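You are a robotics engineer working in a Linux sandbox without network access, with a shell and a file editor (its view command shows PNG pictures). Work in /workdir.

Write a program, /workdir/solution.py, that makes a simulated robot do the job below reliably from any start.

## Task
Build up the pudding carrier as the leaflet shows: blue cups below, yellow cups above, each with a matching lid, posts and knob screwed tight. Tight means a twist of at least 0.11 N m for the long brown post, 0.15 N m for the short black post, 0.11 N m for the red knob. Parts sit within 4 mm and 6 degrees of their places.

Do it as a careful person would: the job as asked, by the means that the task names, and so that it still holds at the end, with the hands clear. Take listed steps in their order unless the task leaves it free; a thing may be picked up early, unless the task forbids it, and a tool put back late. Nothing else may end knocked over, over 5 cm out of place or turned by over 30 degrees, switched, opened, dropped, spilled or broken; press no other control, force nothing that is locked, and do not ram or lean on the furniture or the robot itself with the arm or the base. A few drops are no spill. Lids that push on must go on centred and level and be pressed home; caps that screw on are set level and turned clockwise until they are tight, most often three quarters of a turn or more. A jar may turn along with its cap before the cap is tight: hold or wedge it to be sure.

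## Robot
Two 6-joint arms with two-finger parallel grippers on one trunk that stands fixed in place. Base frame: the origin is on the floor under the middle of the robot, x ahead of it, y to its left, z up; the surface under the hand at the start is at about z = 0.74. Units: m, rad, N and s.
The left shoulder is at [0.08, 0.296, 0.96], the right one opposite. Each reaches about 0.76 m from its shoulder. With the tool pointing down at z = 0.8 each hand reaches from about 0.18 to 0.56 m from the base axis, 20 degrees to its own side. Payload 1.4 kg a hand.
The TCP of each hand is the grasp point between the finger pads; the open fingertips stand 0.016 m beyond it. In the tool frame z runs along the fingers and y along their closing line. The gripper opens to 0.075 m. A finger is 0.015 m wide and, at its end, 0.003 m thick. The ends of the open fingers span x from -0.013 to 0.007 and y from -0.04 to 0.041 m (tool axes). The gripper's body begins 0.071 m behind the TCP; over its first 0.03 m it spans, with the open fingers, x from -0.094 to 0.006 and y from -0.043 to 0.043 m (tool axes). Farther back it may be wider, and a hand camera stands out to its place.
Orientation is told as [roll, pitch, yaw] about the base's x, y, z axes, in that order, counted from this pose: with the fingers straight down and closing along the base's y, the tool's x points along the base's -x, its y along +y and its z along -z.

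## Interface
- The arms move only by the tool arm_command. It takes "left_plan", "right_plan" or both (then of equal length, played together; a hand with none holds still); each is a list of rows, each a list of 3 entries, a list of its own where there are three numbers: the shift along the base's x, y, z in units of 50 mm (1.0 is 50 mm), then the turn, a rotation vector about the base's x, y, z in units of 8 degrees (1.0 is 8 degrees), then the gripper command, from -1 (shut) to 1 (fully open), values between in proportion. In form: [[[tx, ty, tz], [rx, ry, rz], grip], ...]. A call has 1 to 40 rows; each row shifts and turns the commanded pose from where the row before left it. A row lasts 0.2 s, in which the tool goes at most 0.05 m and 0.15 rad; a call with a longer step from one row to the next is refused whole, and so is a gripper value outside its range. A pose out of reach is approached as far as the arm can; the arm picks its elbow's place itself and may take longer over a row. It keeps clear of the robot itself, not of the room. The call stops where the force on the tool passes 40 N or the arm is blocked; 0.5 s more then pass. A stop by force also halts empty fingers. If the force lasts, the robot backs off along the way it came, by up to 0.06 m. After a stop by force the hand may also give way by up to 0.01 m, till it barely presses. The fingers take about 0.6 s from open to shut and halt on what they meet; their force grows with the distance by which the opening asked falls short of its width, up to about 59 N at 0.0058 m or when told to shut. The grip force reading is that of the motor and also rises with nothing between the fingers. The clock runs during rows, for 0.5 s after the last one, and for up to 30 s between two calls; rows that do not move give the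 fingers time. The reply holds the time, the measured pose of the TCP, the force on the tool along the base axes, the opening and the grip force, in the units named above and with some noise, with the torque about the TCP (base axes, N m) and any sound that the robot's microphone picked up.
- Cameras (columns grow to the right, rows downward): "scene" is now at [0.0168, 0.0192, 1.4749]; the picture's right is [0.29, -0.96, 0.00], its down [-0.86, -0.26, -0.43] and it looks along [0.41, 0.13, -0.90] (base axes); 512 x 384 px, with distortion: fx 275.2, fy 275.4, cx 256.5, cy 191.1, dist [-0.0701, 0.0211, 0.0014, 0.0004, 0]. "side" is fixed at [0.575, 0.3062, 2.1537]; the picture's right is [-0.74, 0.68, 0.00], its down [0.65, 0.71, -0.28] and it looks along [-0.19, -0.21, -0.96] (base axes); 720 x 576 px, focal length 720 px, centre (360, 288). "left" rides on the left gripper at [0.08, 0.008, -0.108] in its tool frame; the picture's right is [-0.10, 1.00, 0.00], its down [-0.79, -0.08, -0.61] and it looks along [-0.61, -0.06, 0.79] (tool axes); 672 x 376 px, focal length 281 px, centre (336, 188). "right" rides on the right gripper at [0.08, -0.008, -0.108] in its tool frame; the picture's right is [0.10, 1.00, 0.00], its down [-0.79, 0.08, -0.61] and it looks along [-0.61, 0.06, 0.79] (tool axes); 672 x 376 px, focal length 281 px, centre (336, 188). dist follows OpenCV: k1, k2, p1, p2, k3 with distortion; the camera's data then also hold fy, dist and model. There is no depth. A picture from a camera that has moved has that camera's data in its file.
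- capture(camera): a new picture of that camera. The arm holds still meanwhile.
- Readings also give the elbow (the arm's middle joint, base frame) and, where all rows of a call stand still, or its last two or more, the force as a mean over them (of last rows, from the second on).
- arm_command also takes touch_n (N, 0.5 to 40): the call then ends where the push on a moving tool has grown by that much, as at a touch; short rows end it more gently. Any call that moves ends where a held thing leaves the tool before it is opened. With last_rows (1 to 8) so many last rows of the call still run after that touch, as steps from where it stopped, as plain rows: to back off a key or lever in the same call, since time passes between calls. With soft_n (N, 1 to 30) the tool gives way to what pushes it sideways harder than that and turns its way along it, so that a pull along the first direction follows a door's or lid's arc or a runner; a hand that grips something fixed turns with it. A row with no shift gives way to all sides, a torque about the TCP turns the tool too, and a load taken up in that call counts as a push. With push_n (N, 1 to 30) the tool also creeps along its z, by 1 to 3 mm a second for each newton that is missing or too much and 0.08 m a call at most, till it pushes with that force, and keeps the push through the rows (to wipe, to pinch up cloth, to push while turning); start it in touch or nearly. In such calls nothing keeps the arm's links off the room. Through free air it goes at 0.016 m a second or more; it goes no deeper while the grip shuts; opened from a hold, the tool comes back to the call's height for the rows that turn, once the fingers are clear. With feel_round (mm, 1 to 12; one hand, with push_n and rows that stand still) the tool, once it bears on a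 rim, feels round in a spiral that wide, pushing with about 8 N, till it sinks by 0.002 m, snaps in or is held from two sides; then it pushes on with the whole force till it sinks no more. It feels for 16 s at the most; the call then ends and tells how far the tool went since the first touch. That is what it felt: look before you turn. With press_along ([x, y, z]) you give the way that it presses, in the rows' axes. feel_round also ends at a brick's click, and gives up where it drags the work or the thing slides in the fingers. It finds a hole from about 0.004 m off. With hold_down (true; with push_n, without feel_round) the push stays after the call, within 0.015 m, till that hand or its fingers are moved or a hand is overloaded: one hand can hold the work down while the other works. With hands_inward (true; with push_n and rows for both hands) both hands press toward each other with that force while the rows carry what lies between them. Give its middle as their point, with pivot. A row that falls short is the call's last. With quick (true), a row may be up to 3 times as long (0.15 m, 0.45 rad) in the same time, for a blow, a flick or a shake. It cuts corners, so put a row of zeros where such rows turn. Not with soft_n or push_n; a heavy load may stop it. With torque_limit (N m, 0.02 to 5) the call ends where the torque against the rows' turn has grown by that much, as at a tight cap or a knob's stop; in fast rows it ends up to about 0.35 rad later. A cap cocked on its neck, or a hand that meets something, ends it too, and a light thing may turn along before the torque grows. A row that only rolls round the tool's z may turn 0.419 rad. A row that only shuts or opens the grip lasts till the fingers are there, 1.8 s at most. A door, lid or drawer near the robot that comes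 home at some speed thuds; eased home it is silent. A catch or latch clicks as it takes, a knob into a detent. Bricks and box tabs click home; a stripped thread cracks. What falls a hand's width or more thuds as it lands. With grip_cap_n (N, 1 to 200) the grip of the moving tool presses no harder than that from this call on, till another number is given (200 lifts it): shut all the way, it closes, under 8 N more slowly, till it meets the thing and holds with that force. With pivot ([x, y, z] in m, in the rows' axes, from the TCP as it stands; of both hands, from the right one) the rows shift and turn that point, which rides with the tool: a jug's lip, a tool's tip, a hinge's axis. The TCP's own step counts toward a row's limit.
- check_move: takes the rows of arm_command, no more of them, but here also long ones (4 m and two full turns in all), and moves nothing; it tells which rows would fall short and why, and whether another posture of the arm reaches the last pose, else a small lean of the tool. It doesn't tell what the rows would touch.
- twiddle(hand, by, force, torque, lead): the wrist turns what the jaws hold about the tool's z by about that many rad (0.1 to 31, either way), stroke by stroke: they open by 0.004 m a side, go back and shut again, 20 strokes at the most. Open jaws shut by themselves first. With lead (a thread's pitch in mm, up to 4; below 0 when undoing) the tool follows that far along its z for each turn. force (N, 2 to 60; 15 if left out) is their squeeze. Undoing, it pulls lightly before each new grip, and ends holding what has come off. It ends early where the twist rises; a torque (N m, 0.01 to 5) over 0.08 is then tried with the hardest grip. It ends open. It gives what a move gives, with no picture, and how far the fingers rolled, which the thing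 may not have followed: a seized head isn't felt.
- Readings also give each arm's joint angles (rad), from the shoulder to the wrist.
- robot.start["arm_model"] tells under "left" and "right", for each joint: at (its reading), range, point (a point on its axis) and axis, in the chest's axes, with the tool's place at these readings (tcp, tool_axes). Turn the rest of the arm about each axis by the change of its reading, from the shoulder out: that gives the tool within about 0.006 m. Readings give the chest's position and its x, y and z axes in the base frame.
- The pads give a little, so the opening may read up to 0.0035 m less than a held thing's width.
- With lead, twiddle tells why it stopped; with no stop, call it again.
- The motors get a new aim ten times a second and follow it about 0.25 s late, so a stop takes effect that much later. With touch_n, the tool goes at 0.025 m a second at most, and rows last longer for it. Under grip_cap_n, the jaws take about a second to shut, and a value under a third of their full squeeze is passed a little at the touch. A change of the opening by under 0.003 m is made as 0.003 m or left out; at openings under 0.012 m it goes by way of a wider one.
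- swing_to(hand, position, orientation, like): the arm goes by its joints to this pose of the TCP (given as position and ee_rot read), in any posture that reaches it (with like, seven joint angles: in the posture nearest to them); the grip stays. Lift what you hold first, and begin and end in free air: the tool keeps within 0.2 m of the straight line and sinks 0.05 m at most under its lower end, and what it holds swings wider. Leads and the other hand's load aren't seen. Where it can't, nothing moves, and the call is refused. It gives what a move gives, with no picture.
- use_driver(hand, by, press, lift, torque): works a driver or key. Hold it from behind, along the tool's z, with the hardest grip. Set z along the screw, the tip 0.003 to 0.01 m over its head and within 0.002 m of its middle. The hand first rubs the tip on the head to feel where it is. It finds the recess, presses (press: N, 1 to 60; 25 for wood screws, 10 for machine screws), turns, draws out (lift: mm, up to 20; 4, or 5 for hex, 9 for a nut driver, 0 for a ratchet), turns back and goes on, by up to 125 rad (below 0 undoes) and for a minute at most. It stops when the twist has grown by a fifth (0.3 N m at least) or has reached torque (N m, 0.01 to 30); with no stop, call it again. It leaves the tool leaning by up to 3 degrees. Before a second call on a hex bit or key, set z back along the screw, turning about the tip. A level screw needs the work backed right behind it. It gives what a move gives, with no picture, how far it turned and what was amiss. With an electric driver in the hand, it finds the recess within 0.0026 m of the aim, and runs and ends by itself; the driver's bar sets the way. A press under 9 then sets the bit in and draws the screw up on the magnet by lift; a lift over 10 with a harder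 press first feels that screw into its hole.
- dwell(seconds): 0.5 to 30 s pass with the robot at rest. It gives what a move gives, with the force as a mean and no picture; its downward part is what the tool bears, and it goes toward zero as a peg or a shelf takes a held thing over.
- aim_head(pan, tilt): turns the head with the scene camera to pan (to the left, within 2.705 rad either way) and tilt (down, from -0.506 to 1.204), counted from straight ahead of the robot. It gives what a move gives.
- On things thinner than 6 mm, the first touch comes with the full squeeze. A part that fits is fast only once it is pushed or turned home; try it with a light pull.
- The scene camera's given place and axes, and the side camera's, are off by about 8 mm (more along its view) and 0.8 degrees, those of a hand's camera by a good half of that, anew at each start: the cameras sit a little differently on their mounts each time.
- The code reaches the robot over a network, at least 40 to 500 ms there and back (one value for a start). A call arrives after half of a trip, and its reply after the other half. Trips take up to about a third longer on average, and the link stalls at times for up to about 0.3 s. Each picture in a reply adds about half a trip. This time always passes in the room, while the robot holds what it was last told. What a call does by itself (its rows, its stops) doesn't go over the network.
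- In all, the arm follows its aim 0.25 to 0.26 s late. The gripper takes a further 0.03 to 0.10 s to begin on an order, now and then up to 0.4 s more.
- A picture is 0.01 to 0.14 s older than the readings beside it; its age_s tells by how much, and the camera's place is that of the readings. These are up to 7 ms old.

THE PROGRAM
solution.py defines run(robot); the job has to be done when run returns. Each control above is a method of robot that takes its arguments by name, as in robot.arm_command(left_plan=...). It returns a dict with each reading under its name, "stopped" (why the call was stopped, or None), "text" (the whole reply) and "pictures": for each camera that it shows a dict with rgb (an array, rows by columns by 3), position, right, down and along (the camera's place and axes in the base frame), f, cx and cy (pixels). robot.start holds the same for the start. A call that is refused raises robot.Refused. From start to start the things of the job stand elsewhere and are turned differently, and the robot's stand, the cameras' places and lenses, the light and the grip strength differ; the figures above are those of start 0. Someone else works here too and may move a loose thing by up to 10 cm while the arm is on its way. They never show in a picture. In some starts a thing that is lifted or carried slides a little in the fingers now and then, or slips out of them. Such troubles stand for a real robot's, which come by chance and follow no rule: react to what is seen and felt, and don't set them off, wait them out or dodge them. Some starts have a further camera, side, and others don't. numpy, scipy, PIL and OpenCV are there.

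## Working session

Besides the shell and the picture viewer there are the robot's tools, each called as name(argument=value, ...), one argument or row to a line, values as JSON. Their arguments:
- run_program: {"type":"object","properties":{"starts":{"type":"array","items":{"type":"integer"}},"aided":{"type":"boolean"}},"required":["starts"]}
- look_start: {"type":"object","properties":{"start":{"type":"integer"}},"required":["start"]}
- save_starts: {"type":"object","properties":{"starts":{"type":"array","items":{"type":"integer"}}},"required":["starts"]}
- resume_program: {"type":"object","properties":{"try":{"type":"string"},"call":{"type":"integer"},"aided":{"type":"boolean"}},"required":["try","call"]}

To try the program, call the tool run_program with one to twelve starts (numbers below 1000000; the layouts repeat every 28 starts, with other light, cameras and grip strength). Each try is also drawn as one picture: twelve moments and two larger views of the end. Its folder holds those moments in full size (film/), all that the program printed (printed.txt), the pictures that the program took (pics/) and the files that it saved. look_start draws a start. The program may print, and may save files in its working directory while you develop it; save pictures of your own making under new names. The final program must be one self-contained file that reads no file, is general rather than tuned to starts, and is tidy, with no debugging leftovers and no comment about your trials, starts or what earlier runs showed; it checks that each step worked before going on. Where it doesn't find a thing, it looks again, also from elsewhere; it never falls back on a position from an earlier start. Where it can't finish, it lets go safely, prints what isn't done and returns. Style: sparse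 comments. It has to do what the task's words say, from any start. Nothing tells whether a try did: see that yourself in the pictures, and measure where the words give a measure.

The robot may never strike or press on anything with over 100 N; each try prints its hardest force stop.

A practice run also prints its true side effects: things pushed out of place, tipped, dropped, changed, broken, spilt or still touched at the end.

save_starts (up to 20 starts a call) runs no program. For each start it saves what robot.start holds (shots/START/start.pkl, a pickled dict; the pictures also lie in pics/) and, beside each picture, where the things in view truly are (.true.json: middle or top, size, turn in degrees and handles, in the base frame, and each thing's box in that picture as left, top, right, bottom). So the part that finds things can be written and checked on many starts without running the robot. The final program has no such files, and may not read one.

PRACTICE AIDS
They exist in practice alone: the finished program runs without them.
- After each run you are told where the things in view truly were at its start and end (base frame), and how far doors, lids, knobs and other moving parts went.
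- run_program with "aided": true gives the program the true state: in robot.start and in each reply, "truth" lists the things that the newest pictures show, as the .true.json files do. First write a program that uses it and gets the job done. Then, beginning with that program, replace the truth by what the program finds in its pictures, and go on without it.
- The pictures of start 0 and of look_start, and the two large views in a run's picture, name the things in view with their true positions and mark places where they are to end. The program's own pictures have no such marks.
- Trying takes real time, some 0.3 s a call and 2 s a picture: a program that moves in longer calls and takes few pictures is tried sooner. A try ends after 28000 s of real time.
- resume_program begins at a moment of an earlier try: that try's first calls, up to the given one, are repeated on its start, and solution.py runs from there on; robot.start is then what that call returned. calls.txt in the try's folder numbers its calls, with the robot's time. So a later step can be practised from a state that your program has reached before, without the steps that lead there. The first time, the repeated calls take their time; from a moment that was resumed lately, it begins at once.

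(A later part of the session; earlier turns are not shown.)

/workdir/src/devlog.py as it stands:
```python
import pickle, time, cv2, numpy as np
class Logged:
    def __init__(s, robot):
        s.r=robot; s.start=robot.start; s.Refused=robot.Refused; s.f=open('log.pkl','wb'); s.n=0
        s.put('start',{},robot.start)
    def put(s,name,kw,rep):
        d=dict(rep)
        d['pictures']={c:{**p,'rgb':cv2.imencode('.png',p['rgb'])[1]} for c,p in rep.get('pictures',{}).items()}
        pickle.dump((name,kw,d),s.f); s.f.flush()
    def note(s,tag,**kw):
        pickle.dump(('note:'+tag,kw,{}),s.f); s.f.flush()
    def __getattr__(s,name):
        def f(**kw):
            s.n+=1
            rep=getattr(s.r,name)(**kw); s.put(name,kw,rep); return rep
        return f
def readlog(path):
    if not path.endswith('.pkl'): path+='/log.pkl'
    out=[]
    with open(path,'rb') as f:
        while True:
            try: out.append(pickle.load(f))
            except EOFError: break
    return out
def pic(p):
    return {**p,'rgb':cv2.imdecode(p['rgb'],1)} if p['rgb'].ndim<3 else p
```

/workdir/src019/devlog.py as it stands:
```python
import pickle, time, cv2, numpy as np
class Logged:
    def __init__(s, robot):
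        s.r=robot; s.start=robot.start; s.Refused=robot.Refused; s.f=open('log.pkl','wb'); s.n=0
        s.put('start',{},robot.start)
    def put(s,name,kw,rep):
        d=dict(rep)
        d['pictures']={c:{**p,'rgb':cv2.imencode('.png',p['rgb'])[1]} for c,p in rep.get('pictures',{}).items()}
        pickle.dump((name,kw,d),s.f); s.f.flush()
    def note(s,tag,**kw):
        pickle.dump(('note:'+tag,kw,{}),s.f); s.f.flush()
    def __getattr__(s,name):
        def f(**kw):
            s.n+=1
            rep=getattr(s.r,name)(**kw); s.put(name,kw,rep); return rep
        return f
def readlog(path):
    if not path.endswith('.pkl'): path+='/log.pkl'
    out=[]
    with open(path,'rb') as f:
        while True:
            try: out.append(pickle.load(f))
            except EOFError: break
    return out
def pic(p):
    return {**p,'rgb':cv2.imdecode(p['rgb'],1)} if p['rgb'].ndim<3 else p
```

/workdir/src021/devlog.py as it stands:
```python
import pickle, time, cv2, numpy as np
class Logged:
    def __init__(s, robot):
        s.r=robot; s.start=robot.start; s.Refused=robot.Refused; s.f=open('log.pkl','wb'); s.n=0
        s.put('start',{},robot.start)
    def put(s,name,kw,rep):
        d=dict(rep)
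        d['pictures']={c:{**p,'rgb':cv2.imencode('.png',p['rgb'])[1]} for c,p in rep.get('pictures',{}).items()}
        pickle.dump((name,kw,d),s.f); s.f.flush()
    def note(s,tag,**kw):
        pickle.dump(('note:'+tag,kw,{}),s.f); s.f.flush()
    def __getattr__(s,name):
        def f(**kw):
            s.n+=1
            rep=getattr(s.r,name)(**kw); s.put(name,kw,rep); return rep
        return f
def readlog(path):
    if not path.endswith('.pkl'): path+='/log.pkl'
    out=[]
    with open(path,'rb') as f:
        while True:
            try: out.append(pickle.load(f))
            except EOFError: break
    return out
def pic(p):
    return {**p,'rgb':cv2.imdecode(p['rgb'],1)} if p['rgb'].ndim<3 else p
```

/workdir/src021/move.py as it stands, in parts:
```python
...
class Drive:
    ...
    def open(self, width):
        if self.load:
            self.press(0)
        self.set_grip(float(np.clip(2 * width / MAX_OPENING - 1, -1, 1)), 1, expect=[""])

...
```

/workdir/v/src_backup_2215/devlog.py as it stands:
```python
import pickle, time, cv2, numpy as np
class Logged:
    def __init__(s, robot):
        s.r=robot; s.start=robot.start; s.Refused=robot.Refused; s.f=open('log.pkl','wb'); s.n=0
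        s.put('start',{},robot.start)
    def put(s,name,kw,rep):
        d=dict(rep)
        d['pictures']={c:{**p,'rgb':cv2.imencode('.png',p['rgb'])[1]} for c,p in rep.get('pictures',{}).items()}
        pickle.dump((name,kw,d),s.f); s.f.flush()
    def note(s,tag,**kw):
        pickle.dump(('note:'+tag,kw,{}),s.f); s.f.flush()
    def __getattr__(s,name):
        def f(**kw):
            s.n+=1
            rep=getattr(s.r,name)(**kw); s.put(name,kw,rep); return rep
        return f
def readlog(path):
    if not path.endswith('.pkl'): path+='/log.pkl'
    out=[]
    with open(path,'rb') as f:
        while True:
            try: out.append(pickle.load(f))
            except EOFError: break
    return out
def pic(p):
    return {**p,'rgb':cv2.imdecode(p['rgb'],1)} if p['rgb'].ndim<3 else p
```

View /workdir/runs/022_start2/film.png

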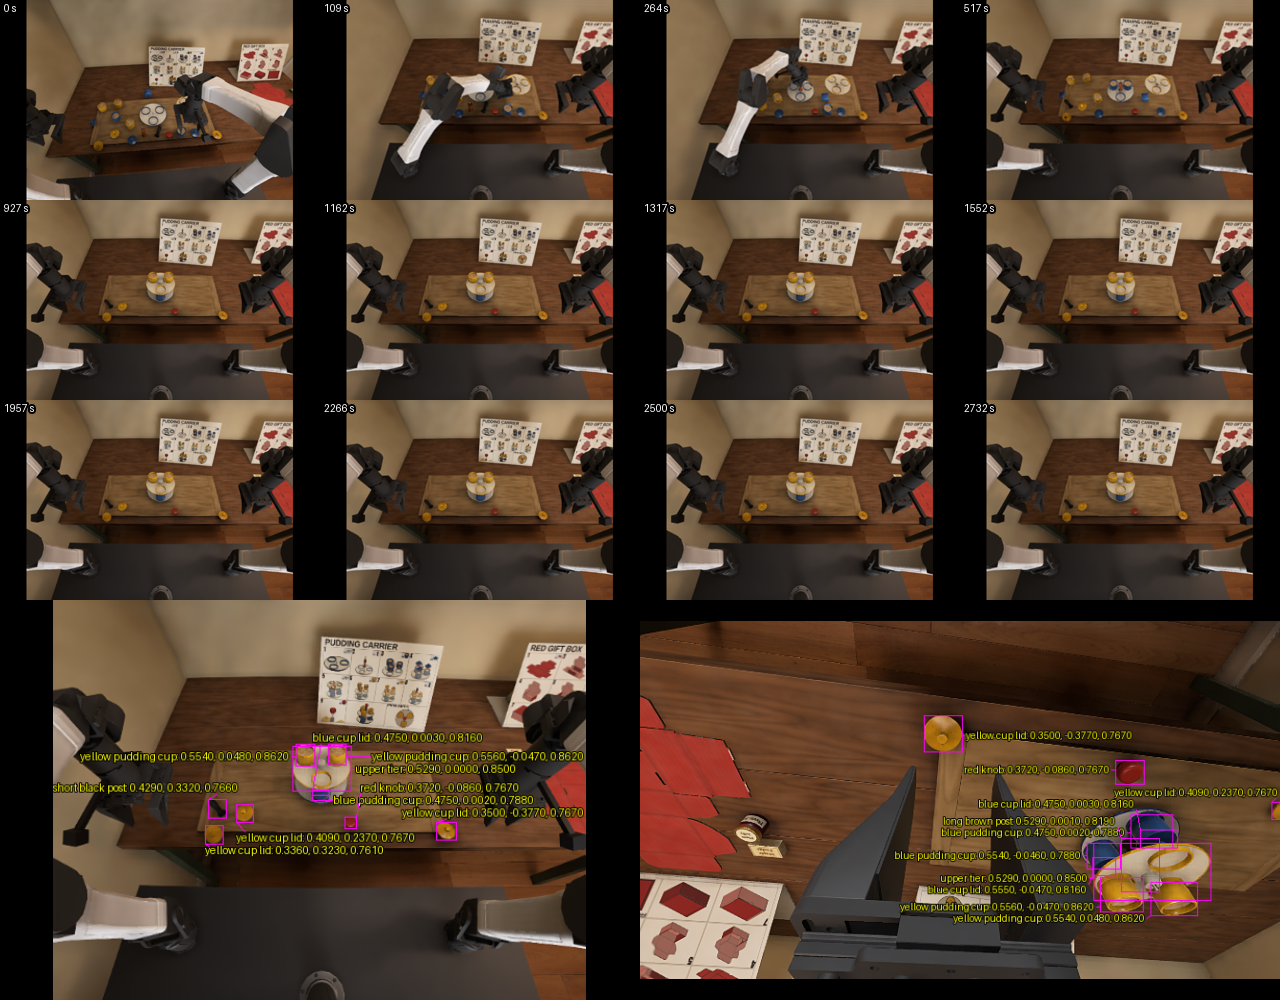

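```bash
cd /workdir && cat t_nd.py t_tt.py; python3 t_nd.py 022_start2 405 456 | cut -c1-250
```

```text
from t_cp import *; from devlog import *
import re
def trace(run,a,b):
    n=-1; txt={}
    for l in open('runs/%s/dev.txt'%run):
        m=re.match(r'(\d+)\|',l)
        if m and 'checkpoint' not in l: txt.setdefault(int(m[1]),[]).append(l.strip()[:150])
    for name,kw,d in readlog('runs/'+run):
        if not name.startswith('note'):
            if a<=n<=b: [print('   #',t) for t in txt.get(n,[])]
            n+=1
        if not a<=n<=b: continue
        if name=='arm_command':
            h='left' if 'left_plan' in kw else 'right'; print(n,h[0],len(kw[h+'_plan']),d[h+'_position'],'F',d[h+'_force'],'w',d[h+'_grip_width'],d['stopped'] or '',d.get('heard',''))
        elif name=='capture': print(n,'capture',kw['camera'])
        elif name=='note:aim': print('      miss',(kw['miss']*1000).round(),'nis %.0f'%kw['nis'])
        elif name=='note:nudge': print('      step',(kw['step']*1000).round(),'got',(kw['got']*1000).round(),'lead',(kw['lead']*1000).round(),'left',(kw['left']*1000).round(1),(kw['after']*1000).round(1))
if __name__=='__main__': trace(sys.argv[1],int(sys.argv[2]),int(sys.argv[3]))
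import sys; sys.path.insert(0,'src')
from devlog import *
L=[x for x in readlog('runs/'+sys.argv[1]) if not x[0].startswith('note')]; last=None
for n in range(int(sys.argv[2]),min(int(sys.argv[3])+1,len(L))):
    d=L[n][2]
    if d.get('truth'):
        s=' '.join('%s(%.0f %.0f %.0f t%d)'%(t['name'][:1]+t['name'].split()[-1][:1],*(np.array(t['centre'])*1000),t['tilt']) for t in d['truth'] if any(k in t['name'] for k in sys.argv[4:]))
        if s!=last: print(n,s)
        last=s
405 l 4 [0.5862, 0.3388, 0.8026] F [-5.7, -0.9, 1.6] w 0.0715  
      miss [ 2. -1.  1.  1. -4. -5.] nis 1
406 capture left
407 l 3 [0.5995, 0.3415, 0.786] F [-5.6, -1.2, 1.1] w 0.0715  
      miss [-1. -2.  2.  2.  3.  3.] nis 1
408 l 2 [0.5998, 0.3417, 0.7864] F [-4.1, -0.9, 1.2] w 0.0539  
   # 408|726   closed 53.90 left [1.048 0.504 0.261]
409 l 3 [0.6019, 0.342, 0.8222] F [-0.5, -0.3, -3.0] w 0.0539  
      miss [-2.  3. -8.  1.  1.  2.] nis 1
410 capture left
   # 410|727   in hand True 0.81 [   16.1    -0.7    24.    310.7 -2431.8  -130.9] [ 0.8  0.5  0.5 10.2  7.8  7.7]
411 l 20 [0.6066, 0.3427, 0.9633] F [-0.5, -0.8, -0.8] w 0.007 stopped in row 6 (left hand): the held thing left the tool; the commanded pose is now the measured one 
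   # 411|731 SETBACK the left arm stopped: stopped in row 6 (left hand): the held thing left the tool; the commanded pose is now the measured one
412 l 3 [0.6066, 0.3424, 0.9634] F [-1.7, -0.4, -0.3] w 0.0  
413 capture left
414 l 2 [0.6065, 0.3415, 0.9634] F [-1.3, -0.6, -1.0] w 0.0  
415 l 1 [0.6065, 0.3412, 0.9634] F [-1.1, -0.4, -1.2] w 0.018  
416 l 5 [0.5573, 0.3182, 0.8482] F [3.5, 0.5, 1.8] w 0.018  
      miss [-1.  6. -0. -4. -2.  7.] nis 1
417 capture left
418 l 3 [0.4859, 0.3544, 0.9032] F [5.2, 0.1, -1.3] w 0.018  
      miss [-2.  2.  3.  2.  7. -0.] nis 3
419 capture left
   # 419|738 take yellow cup left [0.633 0.294 0.782] cost 5.73 tilt 79.38 tool 24.73 [0.393 0.13  0.78 ]
420 l 16 [0.625, 0.3106, 0.843] F [-6.4, -0.1, 0.1] w 0.018  
      miss [ 3. -5. -2. 13. -4. -8.] nis 6
421 l 1 [0.625, 0.3115, 0.8432] F [-0.7, -0.9, -0.7] w 0.073  
422 capture left
423 l 4 [0.6353, 0.298, 0.8125] F [-7.8, 0.4, 0.8] w 0.073  
      miss [ 1. -2. -5. 13.  3. -2.] nis 5
424 capture left
425 l 3 [0.6459, 0.2906, 0.7924] F [6.4, 0.3, 0.5] w 0.073  
      miss [  0.  -1.   0. -13.  -1.   5.] nis 8
426 l 1 [0.6416, 0.2901, 0.7895] F [-6.1, 0.7, 0.6] w 0.073  
      miss [  3. -12.   8.  -0.   5.   6.] nis 1
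      step [ 0.  0.  0. 13.  0. -3.] got [-1.  1.  5. 12.  1. -2.] lead [-3. 12. -7.  5. -5. -6.] left [-3.  -0.2 -1. ] [1.4 0.5 1.9]
427 l 1 [0.6434, 0.2897, 0.7906] F [4.1, 0.7, 0.6] w 0.073  
      miss [  2. -10.  -0.  -7.   4.   7.] nis 1
      step [ 0.  0. -6.  0.  0.  0.] got [-0.  1. -5. -2. -1.  1.] lead [-2. 10. -6.  7. -4. -7.] left [1.4 0.5 1.9] [-0.4  0.9  0.9]
428 l 2 [0.642, 0.2896, 0.7891] F [-6.4, 0.2, 0.4] w 0.0543  
   # 428|759   closed 54.30 left [-0.36   0.927  0.867]
429 l 3 [0.6407, 0.2899, 0.8201] F [0.6, 0.7, -3.7] w 0.0543  
      miss [  3.  17. -22.  15.   3.   1.] nis 6
430 capture left
   # 430|760   in hand True 0.77 [   27.6    -0.5    -1.2   174.7 -1393.9  -216.4] [ 0.9  0.7  0.5 20.8 26.8  2.1]
431 l 14 [0.3826, 0.1084, 0.8113] F [0.2, 0.4, 1.3] w 0.0543  
      miss [ -3. -26.  13.   0.  -1.  -4.] nis 4
432 capture left
   # 432|764   in hand True 0.71 [   27.7    -0.5    -1.3   174.7 -1393.7  -216.5] [ 0.7  0.5  0.4 16.3 21.2  2.1]
433 l 2 [0.3822, 0.1108, 0.7915] F [-2.4, 1.4, 0.8] w 0.0543  
      miss [ 0. -0. -0.  0. -7.  0.] nis 0
434 capture left
   # 434|766   in hand True 0.67 [   27.8    -0.4    -1.3   175.9 -1394.4  -215.6] [ 0.7  0.5  0.4 14.4 18.3  2.1]
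435 l 3 [0.3818, 0.1112, 0.7858] F [1.4, -1.2, 2.8] w 0.0543  
   # 435|767   down [-0.604  0.075  0.512]
436 l 2 [0.3815, 0.1107, 0.7863] F [-3.6, 1.7, -0.7] w 0.0543  
437 l 1 [0.3828, 0.1101, 0.7875] F [-2.6, 1.1, 0.2] w 0.0724  
438 l 5 [0.3964, 0.1118, 0.8313] F [0.3, 0.0, -1.8] w 0.0724  
      miss [ 4. -1. -2.  1. -8. -2.] nis 2
439 capture left
   # 439|771 take yellow cup left [0.379 0.115 0.782] cost 0.34 tilt 87.70 tool 37.96 [ 0.546 -0.051  0.844]
440 l 9 [0.3535, 0.088, 0.8306] F [-0.6, 2.4, 1.3] w 0.0724  
      miss [-1. -8. -2. -1. -1.  3.] nis 1
441 capture left
442 l 3 [0.3672, 0.0999, 0.8043] F [-0.3, -0.5, 1.7] w 0.0724  
      miss [ 0. -3.  8. -7. -4. -3.] nis 4
443 capture left
444 l 3 [0.3787, 0.1084, 0.7867] F [-0.6, 1.0, 2.0] w 0.0724  
      miss [ -2.   3.  -2.   4. -10.  -2.] nis 3
445 l 1 [0.3789, 0.1098, 0.7861] F [-0.1, 1.2, 1.4] w 0.0724  
      miss [-5. -6. -6.  5.  1.  3.] nis 1
      step [0. 0. 0. 0. 9. 3.] got [-0.  5.  1. -3.  9.  5.] lead [ 4.  6.  6. -4.  5.  4.] left [1.  0.4 1.3] [ 0.8 -0.9  2. ]
446 l 1 [0.3787, 0.1101, 0.7869] F [-0.4, 1.0, -1.8] w 0.0724  
      miss [-4. 18. -8. 11. -3.  3.] nis 2
      step [ 0. -6.  0.  0.  0.  0.] got [-0. -0. -3.  7.  2.  7.] lead [  4. -17.   7.  -9.   3.  -2.] left [ 0.8 -0.9  2. ] [ 1.1 -1.6  1.7]
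447 l 1 [0.3801, 0.1086, 0.7889] F [0.6, -1.8, -2.0] w 0.0724  
      miss [-3.  1. -5. -5. -2.  5.] nis 1
      step [ 0. -5.  0. -4.  0. -4.] got [ 1. -7.  2. -8.  0. -3.] lead [  3. -14.   6.  -3.   3.  -5.] left [ 1.1 -1.6  1.7] [-0.3 -0.1 -0.3]
448 l 2 [0.3807, 0.1082, 0.7892] F [0.7, -1.4, -0.2] w 0.0541  
   # 448|783   closed 54.10 left [-0.303 -0.067 -0.293]
449 l 3 [0.382, 0.1074, 0.8253] F [0.4, 0.2, -4.3] w 0.0541  
      miss [-4.  1. -7.  6.  6. -6.] nis 4
450 capture left
   # 450|784   in hand True 0.77 [   19.4    -0.5    19.9   597.9 -2211.1  -280. ] [ 0.7  0.5  0.5 13.  17.8  4.1]
451 l 24 [0.4583, 0.0428, 0.9406] F [2.3, -1.9, 1.5] w 0.0101 stopped in row 12 (left hand): the held thing left the tool; the commanded pose is now the measured one thud
   # 451|789 SETBACK the left arm stopped: stopped in row 12 (left hand): the held thing left the tool; the commanded pose is now the measured one
452 l 3 [0.4581, 0.0424, 0.9403] F [0.2, -1.3, 0.1] w 0.0  
453 capture left
454 l 2 [0.4582, 0.0422, 0.9404] F [1.0, -0.4, 0.7] w 0.0  
455 l 1 [0.4581, 0.0421, 0.9404] F [2.0, -0.8, 0.5] w 0.018  
456 l 8 [0.5086, 0.0156, 0.9339] F [-5.7, 2.5, -1.1] w 0.018  
      miss [-0.  1. -3.  3.  1.  3.] nis 0
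```

```bash
cd /workdir && grep -h "left the tool\|slipped" runs/0*/dev.txt -H | cut -c1-150; ls runs/022_start2/film; sed -n 405,456p runs/022_start2/calls.txt | cut -c1-200
```

```text
runs/012_start2/dev.txt:move.Setback: the left arm stopped: stopped in row 6 (left hand): the held thing left the tool; the commanded pose is now the 
runs/017_start2/dev.txt:194|375 SETBACK the left arm stopped: stopped in row 5 (left hand): the held thing left the tool; the commanded pose is now th
runs/019_start20/dev.txt:305|583 SETBACK the right arm stopped: stopped in row 6 (right hand): the held thing left the tool; the commanded pose is now
runs/019_start25/dev.txt:387|768 SETBACK the left arm stopped: stopped in row 12 (left hand): the held thing left the tool; the commanded pose is now 
runs/019_start25/dev.txt:420|816 SETBACK the left arm stopped: stopped in row 5 (left hand): the held thing left the tool; the commanded pose is now t
runs/022_start10/dev.txt:751|1372 SETBACK the right arm stopped: stopped in row 2 (right hand): the held thing left the tool; the commanded pose is no
runs/022_start2/dev.txt:411|731 SETBACK the left arm stopped: stopped in row 6 (left hand): the held thing left the tool; the commanded pose is now th
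runs/022_start2/dev.txt:451|789 SETBACK the left arm stopped: stopped in row 12 (left hand): the held thing left the tool; the commanded pose is now t
00_0s.png
01_109s.png
02_264s.png
03_517s.png
04_927s.png
05_1162s.png
06_1317s.png
07_1552s.png
08_1957s.png
09_2266s.png
10_2500s.png
11_2732s.png
405 722.6 s arm_command
406 722.7 s capture
407 724.2 s arm_command
408 726.0 s arm_command
409 727.3 s arm_command
410 727.4 s capture
411 730.7 s arm_command
412 732.0 s arm_command
413 732.1 s capture
414 733.4 s arm_command
415 734.4 s arm_command
416 736.1 s arm_command
417 736.2 s capture
418 737.9 s arm_command
419 738.1 s capture
420 749.8 s arm_command
421 751.9 s arm_command
422 752.0 s capture
423 753.7 s arm_command
424 753.9 s capture
425 755.4 s arm_command
426 756.3 s arm_command
427 757.1 s arm_command
428 758.9 s arm_command
429 760.1 s arm_command
430 760.3 s capture
431 764.1 s arm_command
432 764.2 s capture
433 765.6 s arm_command
434 765.7 s capture
435 767.3 s arm_command
436 768.4 s arm_command
437 769.4 s arm_command
438 771.0 s arm_command
439 771.1 s capture
440 775.1 s arm_command
441 775.2 s capture
442 776.9 s arm_command
443 777.1 s capture
444 778.8 s arm_command
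445 779.6 s arm_command
446 780.5 s arm_command
447 781.3 s arm_command
448 783.1 s arm_command
449 784.4 s arm_command
450 784.5 s capture
451 789.4 s arm_command
452 790.6 s arm_command
453 790.7 s capture
454 792.3 s arm_command
455 793.3 s arm_command
456 795.6 s arm_command
```

```bash
cd /workdir && grep -v "stroke\|checkpoint" runs/022_start10/dev.txt | cut -c1-200 | grep -n "" | sed -n '/short post/,$p' | tail -60; grep -B3 -A3 "out of reach" runs/022_start10/dev.txt | cut -c1-200 | head -40
```

```text
151:553|963 screw short post left 150.00 5.00
152:673|1217 take knob right [ 0.166 -0.152  0.756] cost 6.46 tilt 60.65 tool 19.46 [ 0.27  -0.208  0.765]
153:681|1240   closed 35.20 left [-0.966  1.514  0.303]
154:683|1242   in hand True 0.77 [ -19.2    0.     8.8 2389.6    5.4 2037. ] [ 1.   0.6  0.8 29.6 25.9  3.6]
155:685|1245   in hand True 0.79 [ -19.8    0.     9.5 2390.5    7.3 2038.1] [ 0.8  0.5  0.7 25.1 20.   3.6]
156:687|1247   in hand True 0.79 [  -20.1     0.1    10.  -2392.6    -8.7 -2034.6] [ 0.8  0.5  0.6 22.6 17.1  3.6]
157:688|1248   down [-0.5  0.3 -2.4]
158:692|1252 take knob right [ 0.27  -0.218  0.766] cost 0.65 tilt 62.86 tool 32.87 [0.37  0.002 0.923]
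159:699|1264   closed 35.20 left [ 0.107 -0.419 -1.133]
160:701|1265   in hand True 0.58 [    5.1     0.1    21.2     7.8 -2621.2    -3.4] [ 1.2  0.5  0.7 27.4 25.6  6. ]
161:703|1272   in hand True 0.74 [    5.1     0.1    21.6     7.3 -2617.7    -5.4] [ 1.1  0.4  0.6 20.9 20.4  6. ]
162:705|1273   in hand True 0.74 [    5.1     0.     21.7     6.4 -2619.6    -8.5] [ 1.   0.4  0.6 17.4 17.7  6. ]
163:706|1274   over [-0.1  0.1  2.1] [ 1.   0.5  0.6 17.3 17.7 34.7] turn [-0.3 -0.1 45. ]
164:707|1276   slid [-0.3  0.2  8.3] turn [ 0.3 -0.4 44.9]
165:709|1277   in hand True 0.74 [    5.      0.1    21.6     5.6 -2620.    -10.8] [ 0.9  0.4  0.5 14.8 15.5  6. ]
166:711|1279   over [0.529 0.18  1.184] [ 1.   0.5  0.6 14.7 15.6 34.9] turn [ 0.1  0.6 45.4]
167:712|1280   slid [0.4 0.8 7.4] turn [ 0.4 -0.2 45.1]
168:713|1281   slid [0.8 1.  7.5] turn [ 0.5 -0.6 45. ]
169:717|1285   set knob False 0.74 [1.3 7.7 0.7 0. ] [1.2 0.5 7.7]
170:719|1288   again knob False 0.74 [1.2 7.7 0.7 0. ]
171:721|1290   again knob False 0.74 [1.3 7.7 0.7 0. ]
172:721|1290 SETBACK the knob doesn't sit in its place
173:727|1303 inspect [('long post', 0, 61, [0.2, -0.9, 0.1, 0.0]), ('blue cup', 0, 114, [2.0, -0.5, 0.1, 0.0]), ('blue cup', 0, 127, [0.5, -0.3, 0.2, 0.0]), ('blue cup', 0, 120, [1.2, -0.4, 0.1, 0.0]), ('
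174:739|1323 take knob left [ 0.195 -0.107  0.766] cost 11.45 tilt 174.92 tool 50.57 [0.27  0.234 0.772]
175:742|1342 take knob right [ 0.195 -0.106  0.766] cost 11.16 tilt 176.86 tool 41.55 [ 0.27  -0.232  0.772]
176:751|1372 SETBACK the right arm stopped: stopped in row 2 (right hand): the held thing left the tool; the commanded pose is now the measured one
177:753|1375 take knob right [ 0.195 -0.105  0.767] cost 11.92 tilt 177.18 tool 53.83 [ 0.27  -0.232  0.772]
178:756|1395 take knob right [ 0.162 -0.121  0.759] cost 11.80 tilt 57.70 tool 37.05 [ 0.27  -0.208  0.765]
179:763|1440 SETBACK the knob can't be gripped where it lies
180:763|1440 take knob left [ 0.158 -0.117  0.757] cost 12.42 tilt 57.69 tool 41.31 [0.27  0.209 0.765]
181:767|1476 SETBACK the knob can't be gripped where it lies
182:767|1476 take knob right [ 0.155 -0.119  0.754] cost 11.99 tilt 61.20 tool 56.43 [ 0.262 -0.131  0.765]
183:771|1516 take knob left [ 0.157 -0.117  0.756] cost 11.42 tilt 66.40 tool 40.46 [0.27  0.209 0.765]
184:775|1542 take knob right [ 0.157 -0.118  0.756] cost 11.18 tilt 65.90 tool 39.88 [ 0.27  -0.208  0.765]
185:779|1566 take knob left [ 0.157 -0.118  0.756] cost 11.25 tilt 65.80 tool 39.47 [0.27  0.209 0.765]
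186:785|1593 SETBACK the left arm stopped: left hand out of reach, approached as far as the arm can
187:786|1594 take knob right [ 0.157 -0.118  0.756] cost 11.54 tilt 65.45 tool 54.59 [0.27  0.209 0.765]
188:786|1594 SETBACK no free way for the left arm
189:787|1612 take knob right [ 0.157 -0.118  0.756] cost 11.54 tilt 65.45 tool 54.59 [0.27  0.209 0.765]
190:787|1612 SETBACK no free way for the left arm
191:788|1634 take knob right [ 0.157 -0.118  0.756] cost 11.52 tilt 65.45 tool 40.55 [ 0.262 -0.141  0.765]
192:788|1634 SETBACK no free way for the left arm
193:789|1657 take knob right [ 0.157 -0.118  0.756] cost 11.52 tilt 65.45 tool 40.55 [ 0.262 -0.141  0.765]
194:789|1657 SETBACK no free way for the left arm
195:790|1680 take knob right [ 0.157 -0.118  0.756] cost 11.52 tilt 65.45 tool 40.55 [ 0.262 -0.141  0.765]
196:790|1680 SETBACK no free way for the left arm
197:791|1701 take knob right [ 0.157 -0.118  0.756] cost 11.55 tilt 65.45 tool 54.98 [0.27  0.209 0.765]
198:791|1701 SETBACK no free way for the left arm
199:792|1725 take knob right [ 0.157 -0.118  0.756] cost 11.56 tilt 65.45 tool 54.80 [0.27  0.209 0.765]
200:792|1725 SETBACK no free way for the left arm
201:793|1750 take knob right [ 0.157 -0.118  0.756] cost 11.56 tilt 65.45 tool 54.80 [0.27  0.209 0.765]
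202:793|1750 SETBACK no free way for the left arm
203:794|1771 take knob right [ 0.157 -0.118  0.756] cost 11.56 tilt 65.45 tool 54.80 [0.27  0.209 0.765]
204:794|1771 SETBACK no free way for the left arm
205:795|1792 take knob right [ 0.157 -0.118  0.756] cost 11.56 tilt 65.45 tool 54.80 [0.27  0.209 0.765]
206:795|1792 SETBACK no free way for the left arm
207:796|1814 take knob right [ 0.157 -0.118  0.756] cost 11.56 tilt 65.45 tool 54.80 [0.27  0.209 0.765]
208:796|1814 SETBACK no free way for the left arm
209:797|1835 take knob right [ 0.157 -0.118  0.756] cost 11.56 tilt 65.45 tool 54.80 [0.27  0.209 0.765]
210:797|1835 SETBACK no free way for the left arm
473|790   set yellow lid True 0.86 [0.8 0.5 0.9 0. ] [ 0.708 -0.466  0.476]
473|790 checkpoint 
473|790 take yellow lid left [0.179 0.333 0.762] cost 13.73 tilt 35.41 tool 30.45 [0.265 0.215 0.765]
478|821 SETBACK the left arm stopped: left hand out of reach, approached as far as the arm can
479|823 take yellow lid left [0.178 0.333 0.761] cost 13.50 tilt 35.14 tool 30.91 [0.265 0.215 0.765]
484|850 SETBACK the left arm stopped: left hand out of reach, approached as far as the arm can
485|851 take yellow lid left [0.178 0.333 0.761] cost 13.53 tilt 34.89 tool 25.32 [0.265 0.215 0.765]
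492|881   closed 15.20 left [0.132 0.605 0.263]
494|882   in hand True 0.78 [ -25.3    0.1   16.3 2694.8  101.  1539.3] [ 0.6  0.3  0.9 24.8 21.3  5.7]
--
771|1516 take knob left [ 0.157 -0.117  0.756] cost 11.42 tilt 66.40 tool 40.46 [0.27  0.209 0.765]
775|1542 take knob right [ 0.157 -0.118  0.756] cost 11.18 tilt 65.90 tool 39.88 [ 0.27  -0.208  0.765]
779|1566 take knob left [ 0.157 -0.118  0.756] cost 11.25 tilt 65.80 tool 39.47 [0.27  0.209 0.765]
785|1593 SETBACK the left arm stopped: left hand out of reach, approached as far as the arm can
786|1594 take knob right [ 0.157 -0.118  0.756] cost 11.54 tilt 65.45 tool 54.59 [0.27  0.209 0.765]
786|1594 SETBACK no free way for the left arm
787|1612 take knob right [ 0.157 -0.118  0.756] cost 11.54 tilt 65.45 tool 54.59 [0.27  0.209 0.765]
```

View /workdir/runs/022_start10/film.png

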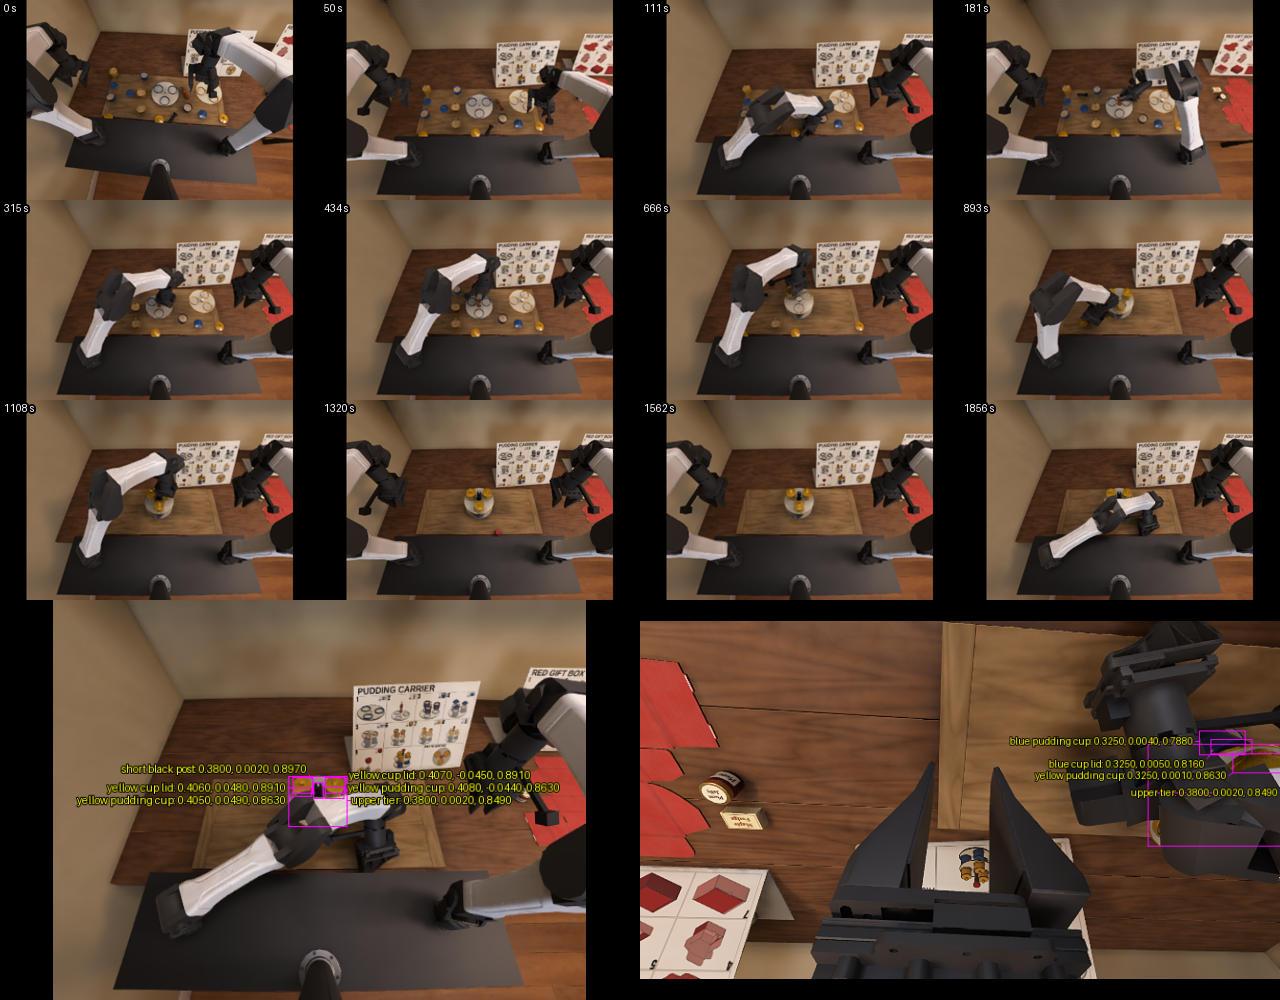

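```bash
cd /workdir && for f in runs/022_*/dev.txt runs/019_*/dev.txt runs/017*/dev.txt; do echo == $f; grep -h "slid\|set long\|set short\|set knob\|set tier" $f | sed -e 's/turn.*//' -e 's/^[0-9|]* *//' | awk '{ if ($1=="slid") {gsub(/[\[\]]/,""); printf "(%.1f %.1f %.1f) ", $2,$3,$4} else print " -> ",$0 }' | cut -c1-220; done
```

```text
== runs/022_start0/dev.txt
(1.4 -1.0 3.0) (1.3 -0.9 2.7)  ->  set long post True 0.75 [2.3 3.5 0.8 0. ] [ 1.9 -1.3  3.5]
(2.5 3.2 32.2) (0.5 -0.1 20.3) (-0.5 1.1 -0.2)  ->  set tier True 0.76 [0.6 0.1 0.3 0.8] [-0.086  0.633  0.128]
(1.9 -1.0 4.1) (2.7 -0.4 4.1)  ->  set short post True 0.65 [4.1 4.8 0.8 0. ] [ 4.  -0.8  4.8]
(1.3 0.3 5.2) (1.1 1.6 4.5)  ->  set knob True 0.83 [2.6 2.9 0.7 0. ] [1.7 2.  2.9]
== runs/022_start1/dev.txt
(1.6 -1.8 3.7) (1.9 -0.9 3.6)  ->  set long post True 0.74 [2.3 3.6 0.9 0. ] [ 1.9 -1.3  3.6]
(1.1 0.6 19.3) (1.9 0.0 0.8)  ->  set tier True 0.77 [1.2 0.4 0.4 0.1] [1.068 0.537 0.36 ]
(1.6 -0.8 4.0) (2.1 -1.0 4.0)  ->  set short post True 0.73 [2.8 4.1 0.6 0. ] [ 2.2 -1.8  4.1]
(2.0 -0.1 8.6) (0.4 1.2 5.1) (0.9 1.2 5.8)  ->  set knob True 0.78 [2.1 4.5 2.1 0. ] [1.6 1.4 4.5]
== runs/022_start10/dev.txt
(0.0 0.3 3.7) (-0.6 1.1 3.8)  ->  set long post True 0.71 [0.8 2.4 0.4 0. ] [-0.1  0.8  2.4]
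(1.4 -0.0 19.7) (0.6 0.4 -0.0)  ->  set tier True 0.77 [1.  0.9 0.3 0.2] [0.257 1.003 0.886]
(1.5 -2.3 3.2) (1.3 -2.0 2.9)  ->  set short post True 0.75 [2.6 3.4 0.6 0. ] [ 1.9 -1.7  3.4]
(-0.3 0.2 8.3) (0.4 0.8 7.4) (0.8 1.0 7.5)  ->  set knob False 0.74 [1.3 7.7 0.7 0. ] [1.2 0.5 7.7]
== runs/022_start14/dev.txt
(-0.2 -1.6 1.9) (0.4 -0.5 2.2)  ->  set long post True 0.68 [2.  1.5 0.9 0. ] [-0.678 -1.882  1.498]
(-1.1 -0.8 23.0) (-0.4 -0.0 1.3)  ->  set tier True 0.77 [1.2 0.5 0.3 0.3] [-0.453 -1.109  0.457]
(0.4 -0.5 2.9) (0.4 -0.6 2.8)  ->  set short post True 0.78 [1.4 2.1 1.7 0. ] [ 1.1 -0.9  2.1]
(1.9 0.2 4.1) (1.8 -0.4 4.3)  ->  set knob True 0.74 [1.  5.5 1.1 0. ] [ 0.9 -0.5  5.5]
== runs/022_start2/dev.txt
(1.0 -0.0 3.4) (1.4 -0.2 3.6)  ->  set long post True 0.79 [1.  2.7 0.3 0. ] [ 0.8 -0.6  2.7]
(3.4 1.6 31.9) (-0.2 0.3 19.3) (0.5 -0.0 -0.0)  ->  set tier True 0.76 [ 0.3  0.3  0.3 -0.8] [ 0.289 -0.175  0.253]
== runs/022_start22/dev.txt
(1.6 -1.4 4.1) (1.1 -1.4 3.6)  ->  set long post False 0.57 [1.5 4.  0.8 0. ] [ 0.9 -1.2  4. ]
(0.0 -0.3 22.4) (-0.1 -0.3 0.1)  ->  set tier True 0.77 [ 0.5  1.2  0.2 -0.1] [-0.347 -0.315  1.171]
(2.3 0.1 2.2) (2.3 0.4 2.3)  ->  set short post True 0.81 [1.9 1.1 1.2 0. ] [1.647 0.97  1.093]
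(0.5 -0.1 8.5) (2.6 1.9 3.3) (2.8 1.8 3.4)  ->  set knob True 0.82 [3.6 2.4 0.8 0. ] [3.1 1.9 2.4]
== runs/022_start25/dev.txt
(2.1 1.6 3.9) (2.2 1.8 3.7)  ->  set long post True 0.77 [2.6 4.1 0.5 0. ] [1.7 1.9 4.1]
(-0.0 0.2 21.7) (0.1 -0.0 0.7)  ->  set tier True 0.77 [1.  1.  0.4 0. ] [-0.003  1.024  1.006]
(1.1 0.7 1.8) (0.6 1.5 2.1)  ->  set short post True 0.80 [1.1 1.3 0.6 0. ] [0.857 0.725 1.332]
(-0.4 1.0 5.7) (-0.8 1.8 5.7)  ->  set knob True 0.87 [1.1 4.2 2.4 0. ] [-0.1  1.1  4.2]
== runs/022_start5/dev.txt
(2.7 -2.7 10.1) (0.1 0.5 1.1) (0.7 0.6 1.7)  ->  set long post True 0.77 [1.4 0.4 0.5 0. ] [0.997 0.913 0.448]
(0.2 0.2 22.5) (0.0 0.9 0.5)  ->  set tier True 0.77 [0.7 0.8 0.4 4.9] [0.596 0.384 0.798]
(-0.6 0.2 19.8) (-0.2 0.2 0.2)  ->  set tier True 0.75 [0.2 0.5 0.3 5.2] [0.155 0.062 0.523]
(-0.0 0.3 22.5) (-0.0 0.1 0.2)  ->  set tier True 0.77 [0.6 0.5 0.3 0.3] [0.356 0.433 0.531]
(0.7 -2.2 3.8) (0.9 -2.0 4.1)  ->  set short post True 0.74 [2.8 3.5 1.1 0. ] [ 1.6 -2.3  3.5]
(0.9 0.2 5.3) (0.4 -0.3 5.2)  ->  set knob True 0.75 [0.7 5.  1.  0. ] [ 0.6 -0.3  5. ]
== runs/019_start0/dev.txt
(0.6 0.5 2.2) (0.3 0.7 2.7)  ->  set long post True 0.66 [0.9 1.7 0.2 0. ] [-0.256  0.861  1.727]
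== runs/019_start12/dev.txt
(2.1 0.6 3.5) (2.6 0.4 3.5)  ->  set long post True 0.70 [2.4 3.5 0.9 0. ] [2.  1.3 3.5]
(-1.1 0.1 13.8) (-0.9 -0.4 0.6)  ->  set tier True 0.79 [0.2 1.5 0.2 0.1] [0.039 0.244 1.541]
(2.5 2.2 4.2) (2.2 1.9 4.0)  ->  set short post True 0.79 [2.  4.1 0.3 0. ] [1.2 1.5 4.1]
(-0.2 -0.5 4.0) (0.4 -1.4 4.1)  ->  set knob True 0.90 [1.2 3.  0.7 0. ] [-0.5 -1.1  3. ]
== runs/019_start15/dev.txt
(0.3 0.5 3.5) (0.5 0.7 3.2)  ->  set long post True 0.72 [0.9 2.1 0.1 0. ] [0.6 0.7 2.1]
(-0.4 -1.5 15.7) (0.4 1.2 3.2)  ->  set tier True 0.76 [0.4 3.  0.4 4.1] [0.3 0.3 3. ]
(-1.1 0.1 19.3) (-0.7 0.6 3.3)  ->  set tier True 0.76 [ 0.6  4.2  0.3 -0.9] [-0.5 -0.2  4.2]
(-1.0 0.7 19.6) (-1.0 0.7 3.3)  ->  set tier True 0.79 [1.  4.  0.3 0. ] [-0.5  0.9  4. ]
(-1.3 0.2 18.3) (-1.2 0.3 3.5)  ->  set tier True 0.77 [1.  4.1 0.3 0.2] [-0.7  0.7  4.1]
(-1.0 0.5 18.0) (-0.9 0.5 3.9)  ->  set tier True 0.78 [0.9 4.  0.3 0. ] [-0.6  0.6  4. ]
== runs/019_start18/dev.txt
(0.9 -1.0 2.9) (0.6 -1.8 2.7)  ->  set long post False 0.62 [1.6 2.1 0.6 0. ] [ 0.7 -1.4  2.1]
(-0.8 -1.5 15.1) (-0.9 -1.2 0.2)  ->  set tier True 0.78 [0.8 0.3 0.3 0. ] [-0.039 -0.773  0.263]
(1.1 1.1 4.1) (0.7 2.3 4.0)  ->  set short post True 0.70 [1.6 4.1 1.5 0. ] [1.2 1.1 4.1]
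(0.9 -0.0 4.1) (1.3 0.5 3.9)  ->  set knob True 0.57 [2.2 3.  0.4 0. ] [ 1.9 -1.2  3. ]
== runs/019_start20/dev.txt
(0.8 1.4 3.1) (1.5 0.9 3.0)  ->  set long post True 0.73 [1.5 3.4 0.3 0. ] [0.4 1.4 3.4]
(-1.7 0.3 18.1) (-0.6 -0.5 0.9)  ->  set tier True 0.82 [0.7 1.4 0.2 0.1] [-0.646 -0.216  1.381]
(2.3 0.3 3.3) (2.6 -0.1 3.1)  ->  set short post True 0.80 [1.5 3.1 0.4 0. ] [1.4 0.6 3.1]
(-0.5 0.5 4.0) (-0.6 1.5 3.8)  ->  set knob True 0.89 [0.8 2.1 0.9 0. ] [-0.2  0.7  2.1]
== runs/019_start25/dev.txt
(0.8 -1.8 3.3) (1.0 -1.9 3.4)  ->  set long post False 0.71 [2.6 3.9 1.  0. ] [ 1.2 -2.3  3.9]
(-1.0 -0.4 18.9) (-0.5 -0.5 0.9)  ->  set tier True 0.82 [ 0.3  1.   0.4 -0.3] [-0.092 -0.245  1.004]
== runs/019_start6/dev.txt
(1.3 1.1 3.7) (1.5 0.9 3.7)  ->  set long post True 0.73 [2.2 3.4 0.2 0. ] [1.4 1.7 3.4]
(-1.4 -0.6 17.6) (-0.0 -1.3 0.6)  ->  set tier True 0.78 [0.9 0.1 0.3 0.2] [ 0.193 -0.831  0.108]
(0.8 0.0 2.9) (0.7 -0.5 2.8)  ->  set short post True 0.74 [1.  2.6 0.7 0. ] [ 0.9 -0.4  2.6]
== runs/019_start9/dev.txt
(0.9 1.5 2.7) (0.8 2.5 2.8)  ->  set long post True 0.68 [0.9 3.3 1.1 0. ] [0.4 0.8 3.3]
(-1.4 -0.1 19.5) (-0.4 -0.8 0.6)  ->  set tier True 0.82 [0.7 1.2 0.2 0.1] [-0.7    0.101  1.192]
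(0.7 -3.1 4.4) (1.3 -2.0 4.3)  ->  set short post True 0.56 [2.7 4.2 0.2 0. ] [ 1.  -2.5  4.2]
(1.8 1.7 3.2) (1.8 1.8 2.8)  ->  set knob True 0.88 [3.1 1.  0.6 0. ] [2.7 1.6 1. ]
== runs/017_start0/dev.txt
(0.4 1.0 2.4) (0.6 1.0 2.7)  ->  set long post True 0.67 [0.9 1.6 0.1 0. ] [-0.207  0.9    1.607]
== runs/017_start15/dev.txt
(0.4 0.5 3.1) (1.0 0.8 3.3)  ->  set long post True 0.69 [1.  1.6 0.2 0. ] [0.753 0.674 1.641]
(-1.6 0.2 15.2) (-0.3 0.7 0.5)  ->  set tier True 0.74 [0.6 0.3 0.3 2.3] [-0.42   0.495  0.349]
== runs/017_start18/dev.txt
== runs/017_start2/dev.txt
(1.3 -0.8 3.3) (0.7 -1.6 3.1)  ->  set long post True 0.80 [1.1 2.5 0.7 0. ] [ 0.8 -0.7  2.5]
(-0.3 -1.7 13.0) (0.2 0.5 0.3)  ->  set tier True 0.79 [ 0.3  0.3  0.3 -1. ] [-0.056 -0.343  0.251]
(2.1 0.9 4.4) (2.1 1.8 4.6)  ->  set short post True 0.64 [3.4 4.2 1.2 0. ] [1.8 2.8 4.2]
(-0.1 0.2 6.3) (-0.1 -0.6 6.3)  ->  set knob True 0.78 [0.4 5.4 0.3 0. ] [ 0.3 -0.3  5.4]
```

```bash
cd /workdir && python3 t_nd.py 022_start10 703 722 | cut -c1-220; python3 t_tt.py 022_start10 700 730 knob short; cat m2.py
```

```text
703 capture right
   # 703|1272   in hand True 0.74 [    5.1     0.1    21.6     7.3 -2617.7    -5.4] [ 1.1  0.4  0.6 20.9 20.4  6. ]
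704 r 2 [0.3722, 0.0062, 0.9701] F [2.8, 2.3, 0.4] w 0.0352  
      miss [-1.  0.  2.  2.  4. -1.] nis 1
705 capture right
   # 705|1273   in hand True 0.74 [    5.1     0.     21.7     6.4 -2619.6    -8.5] [ 1.   0.4  0.6 17.4 17.7  6. ]
706 r 1 [0.3737, 0.0061, 0.9662] F [-1.7, -1.0, 0.4] w 0.0352  
      miss [  1.   4.   4. -10.   9.  -1.] nis 4
      step [ 0.  3.  0. -4. -6.  0.] got [ -2.   5.   9. -14.  -2.  -0.] lead [-1. 11. -2. -1. -8.  1.] left [ 1.6 -0.1 -0.9] [-0.1  0.1  2.1]
   # 706|1274   over [-0.1  0.1  2.1] [ 1.   0.5  0.6 17.3 17.7 34.7] turn [-0.3 -0.1 45. ]
707 r 4 [0.3735, 0.0062, 0.9602] F [-0.6, 0.3, 6.7] w 0.0352  
   # 707|1276   slid [-0.3  0.2  8.3] turn [ 0.3 -0.4 44.9]
708 r 2 [0.3734, 0.0044, 0.9684] F [-3.4, -3.4, -2.0] w 0.0352  
      miss [  0. -15.   7.  -1.   3.   3.] nis 2
709 capture right
   # 709|1277   in hand True 0.74 [    5.      0.1    21.6     5.6 -2620.    -10.8] [ 0.9  0.4  0.5 14.8 15.5  6. ]
710 r 1 [0.3747, 0.0068, 0.968] F [-0.7, 0.4, -0.9] w 0.0352  
      miss [ 0. -5.  2.  9.  3. -3.] nis 1
      step [ 0.  0.  0. -5.  4.  0.] got [-1.  9. -9. -1.  7.  1.] lead [-1.  5. -2. -9.  4.  3.] left [ 0.4  1.6 -0.2] [-0.7 -0.7  0.7]
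711 r 1 [0.3735, 0.0059, 0.9674] F [-0.7, -0.9, -0.3] w 0.0352  
      miss [ 1. -5.  1.  4. -3. -2.] nis 1
      step [0. 0. 0. 4. 0. 0.] got [ 0.  0. -0.  7.  1.  1.] lead [-1.  4. -3.  3.  3.  2.] left [-0.7 -0.7  0.7] [0.5 0.2 1.2]
   # 711|1279   over [0.529 0.18  1.184] [ 1.   0.5  0.6 14.7 15.6 34.9] turn [ 0.1  0.6 45.4]
712 r 4 [0.3737, 0.0076, 0.9601] F [2.5, 3.1, 6.2] w 0.0352  
   # 712|1280   slid [0.4 0.8 7.4] turn [ 0.4 -0.2 45.1]
713 r 3 [0.3739, 0.0078, 0.9597] F [0.0, 0.2, 6.6] w 0.0352  
   # 713|1281   slid [0.8 1.  7.5] turn [ 0.5 -0.6 45. ]
714 r 2 [0.3742, 0.0076, 0.9606] F [0.2, -0.6, 1.5] w 0.0352  
715 r 1 [0.3742, 0.0075, 0.9606] F [0.1, 1.0, -0.2] w 0.0532  thud
716 r 5 [0.3589, -0.0098, 0.9996] F [-0.2, 0.2, -3.4] w 0.0532  
      miss [-3.  3. -6.  7. -2. -4.] nis 2
717 capture right
   # 717|1285   set knob False 0.74 [1.3 7.7 0.7 0. ] [1.2 0.5 7.7]
718 r 8 [0.3436, 0.0215, 0.9986] F [-1.1, -4.1, -0.8] w 0.0532  
      miss [ -1.   6.   6. -10.   0.   5.] nis 3
719 capture right
   # 719|1288   again knob False 0.74 [1.2 7.7 0.7 0. ]
720 r 8 [0.3619, 0.0087, 1.0053] F [-4.9, -5.1, -3.9] w 0.0532  
      miss [ 1.  1.  7. -5. -3. -4.] nis 3
721 capture right
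   # 721|1290   again knob False 0.74 [1.3 7.7 0.7 0. ]
   # 721|1290 SETBACK the knob doesn't sit in its place
722 r 12 [0.2602, -0.3606, 1.009] F [-0.1, 1.2, -2.0] w 0.0532  
      miss [-0. -6.  5.  1.  3.  2.] nis 0
700 sp(380 2 897 t0) rk(284 -220 807 t63)
702 sp(380 2 897 t0) rk(374 -1 967 t1)
704 sp(380 2 897 t0) rk(375 -1 956 t1)
706 sp(380 2 897 t0) rk(377 -1 953 t1)
707 sp(380 2 897 t0) rk(377 -1 948 t1)
708 sp(380 2 897 t0) rk(377 -2 956 t2)
710 sp(380 2 897 t0) rk(378 0 955 t2)
711 sp(380 2 897 t0) rk(377 -1 955 t2)
712 sp(380 2 897 t0) rk(378 -1 948 t1)
713 sp(380 2 897 t0) rk(378 0 948 t1)
715 sp(380 2 897 t0) rk(226 -111 773 t137)
716 sp(380 2 897 t0) rk(206 -105 767 t180)
import sys,cv2,numpy as np
# m2.py run cols scale x0 y0 x1 y1 n n ... cropped overlays
run,cols,sc=sys.argv[1],int(sys.argv[2]),float(sys.argv[3]); x0,y0,x1,y1=map(int,sys.argv[4:8]); ims=[]
for n in sys.argv[8:]:
    r=run
    if ':' in n: r,n=n.split(':')
    im=cv2.resize(cv2.imread('runs/%s/o/%04d.jpg'%(r,int(n))),(672,376))[y0:y1,x0:x1]; im=cv2.resize(im,None,fx=sc,fy=sc,interpolation=cv2.INTER_CUBIC); cv2.putText(im,n,(4,16),0,.55,(255,255,255),2); ims.append(im)
while len(ims)%cols: ims.append(0*ims[0])
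cv2.imwrite('v/m.png',np.vstack([np.hstack(ims[i:i+cols]) for i in range(0,len(ims),cols)]))
```

```bash
cd /workdir && cat > t_ov.py <<'EOF'
import sys,re,glob; sys.path.insert(0,'src')
from devlog import *
for run in sorted(glob.glob('runs/%s*'%sys.argv[1])):
    L=[x for x in readlog(run) if not x[0].startswith('note')]
    name=None
    for l in open(run+'/dev.txt'):
        m=re.match(r'(\d+)\|\d+ +(\w+) (.*)',l)
        if not m: continue
        n,w,rest=int(m[1]),m[2],m[3]
        if w=='take': name=' '.join(rest.split(' left')[0].split(' right')[0].split()); hand='left' if ' left ' in rest else 'right'; tool=rest.split('tool ')[1].split()[0]
        if name==sys.argv[2] and w in('over','slid'):
            d=L[n][2]; tr=d.get('truth') or []
            k=[t for t in tr if name.split()[0] in t['name']]; p=[t for t in tr if {'knob':'short','short post':'long','tier':'long'}.get(name,'zzz') in t['name']]
            v=np.array(re.match(r'\[(.*?)\]',rest)[1].split(),float)
            if k:
                c=np.array(k[0]['centre'])*1000-(np.array(p[0]['centre'])*1000 if p else 0)
                print(run[5:],n,hand,tool,w,'est',(-v if w=='over' else v).round(1),'true',c.round(1),'tilt',k[0]['tilt'])
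EOF
python3 t_ov.py 0[12][0-9] knob 2>&1 | grep -v "^01[0-6]" | tail -70
```

```text
Traceback (most recent call last):
  File "/workdir/t_ov.py", line 10, in <module>
    if w=='take': name=' '.join(rest.split(' left')[0].split(' right')[0].split()); hand='left' if ' left ' in rest else 'right'; tool=rest.split('tool ')[1].split()[0]
                                                                                                                                       ~~~~~~~~~~~~~~~~~~~^^^
IndexError: list index out of range
```

```bash
cd /workdir && python3 m2.py 022_start10 2 2.5 210 120 460 300 703 709 022_start22:$(grep "in hand" runs/022_start22/dev.txt | tail -1 | cut -d'|' -f1) 022_start1:$(grep "in hand" runs/022_start1/dev.txt | tail -1 | cut -d'|' -f1)
```

```text
(no output)
```

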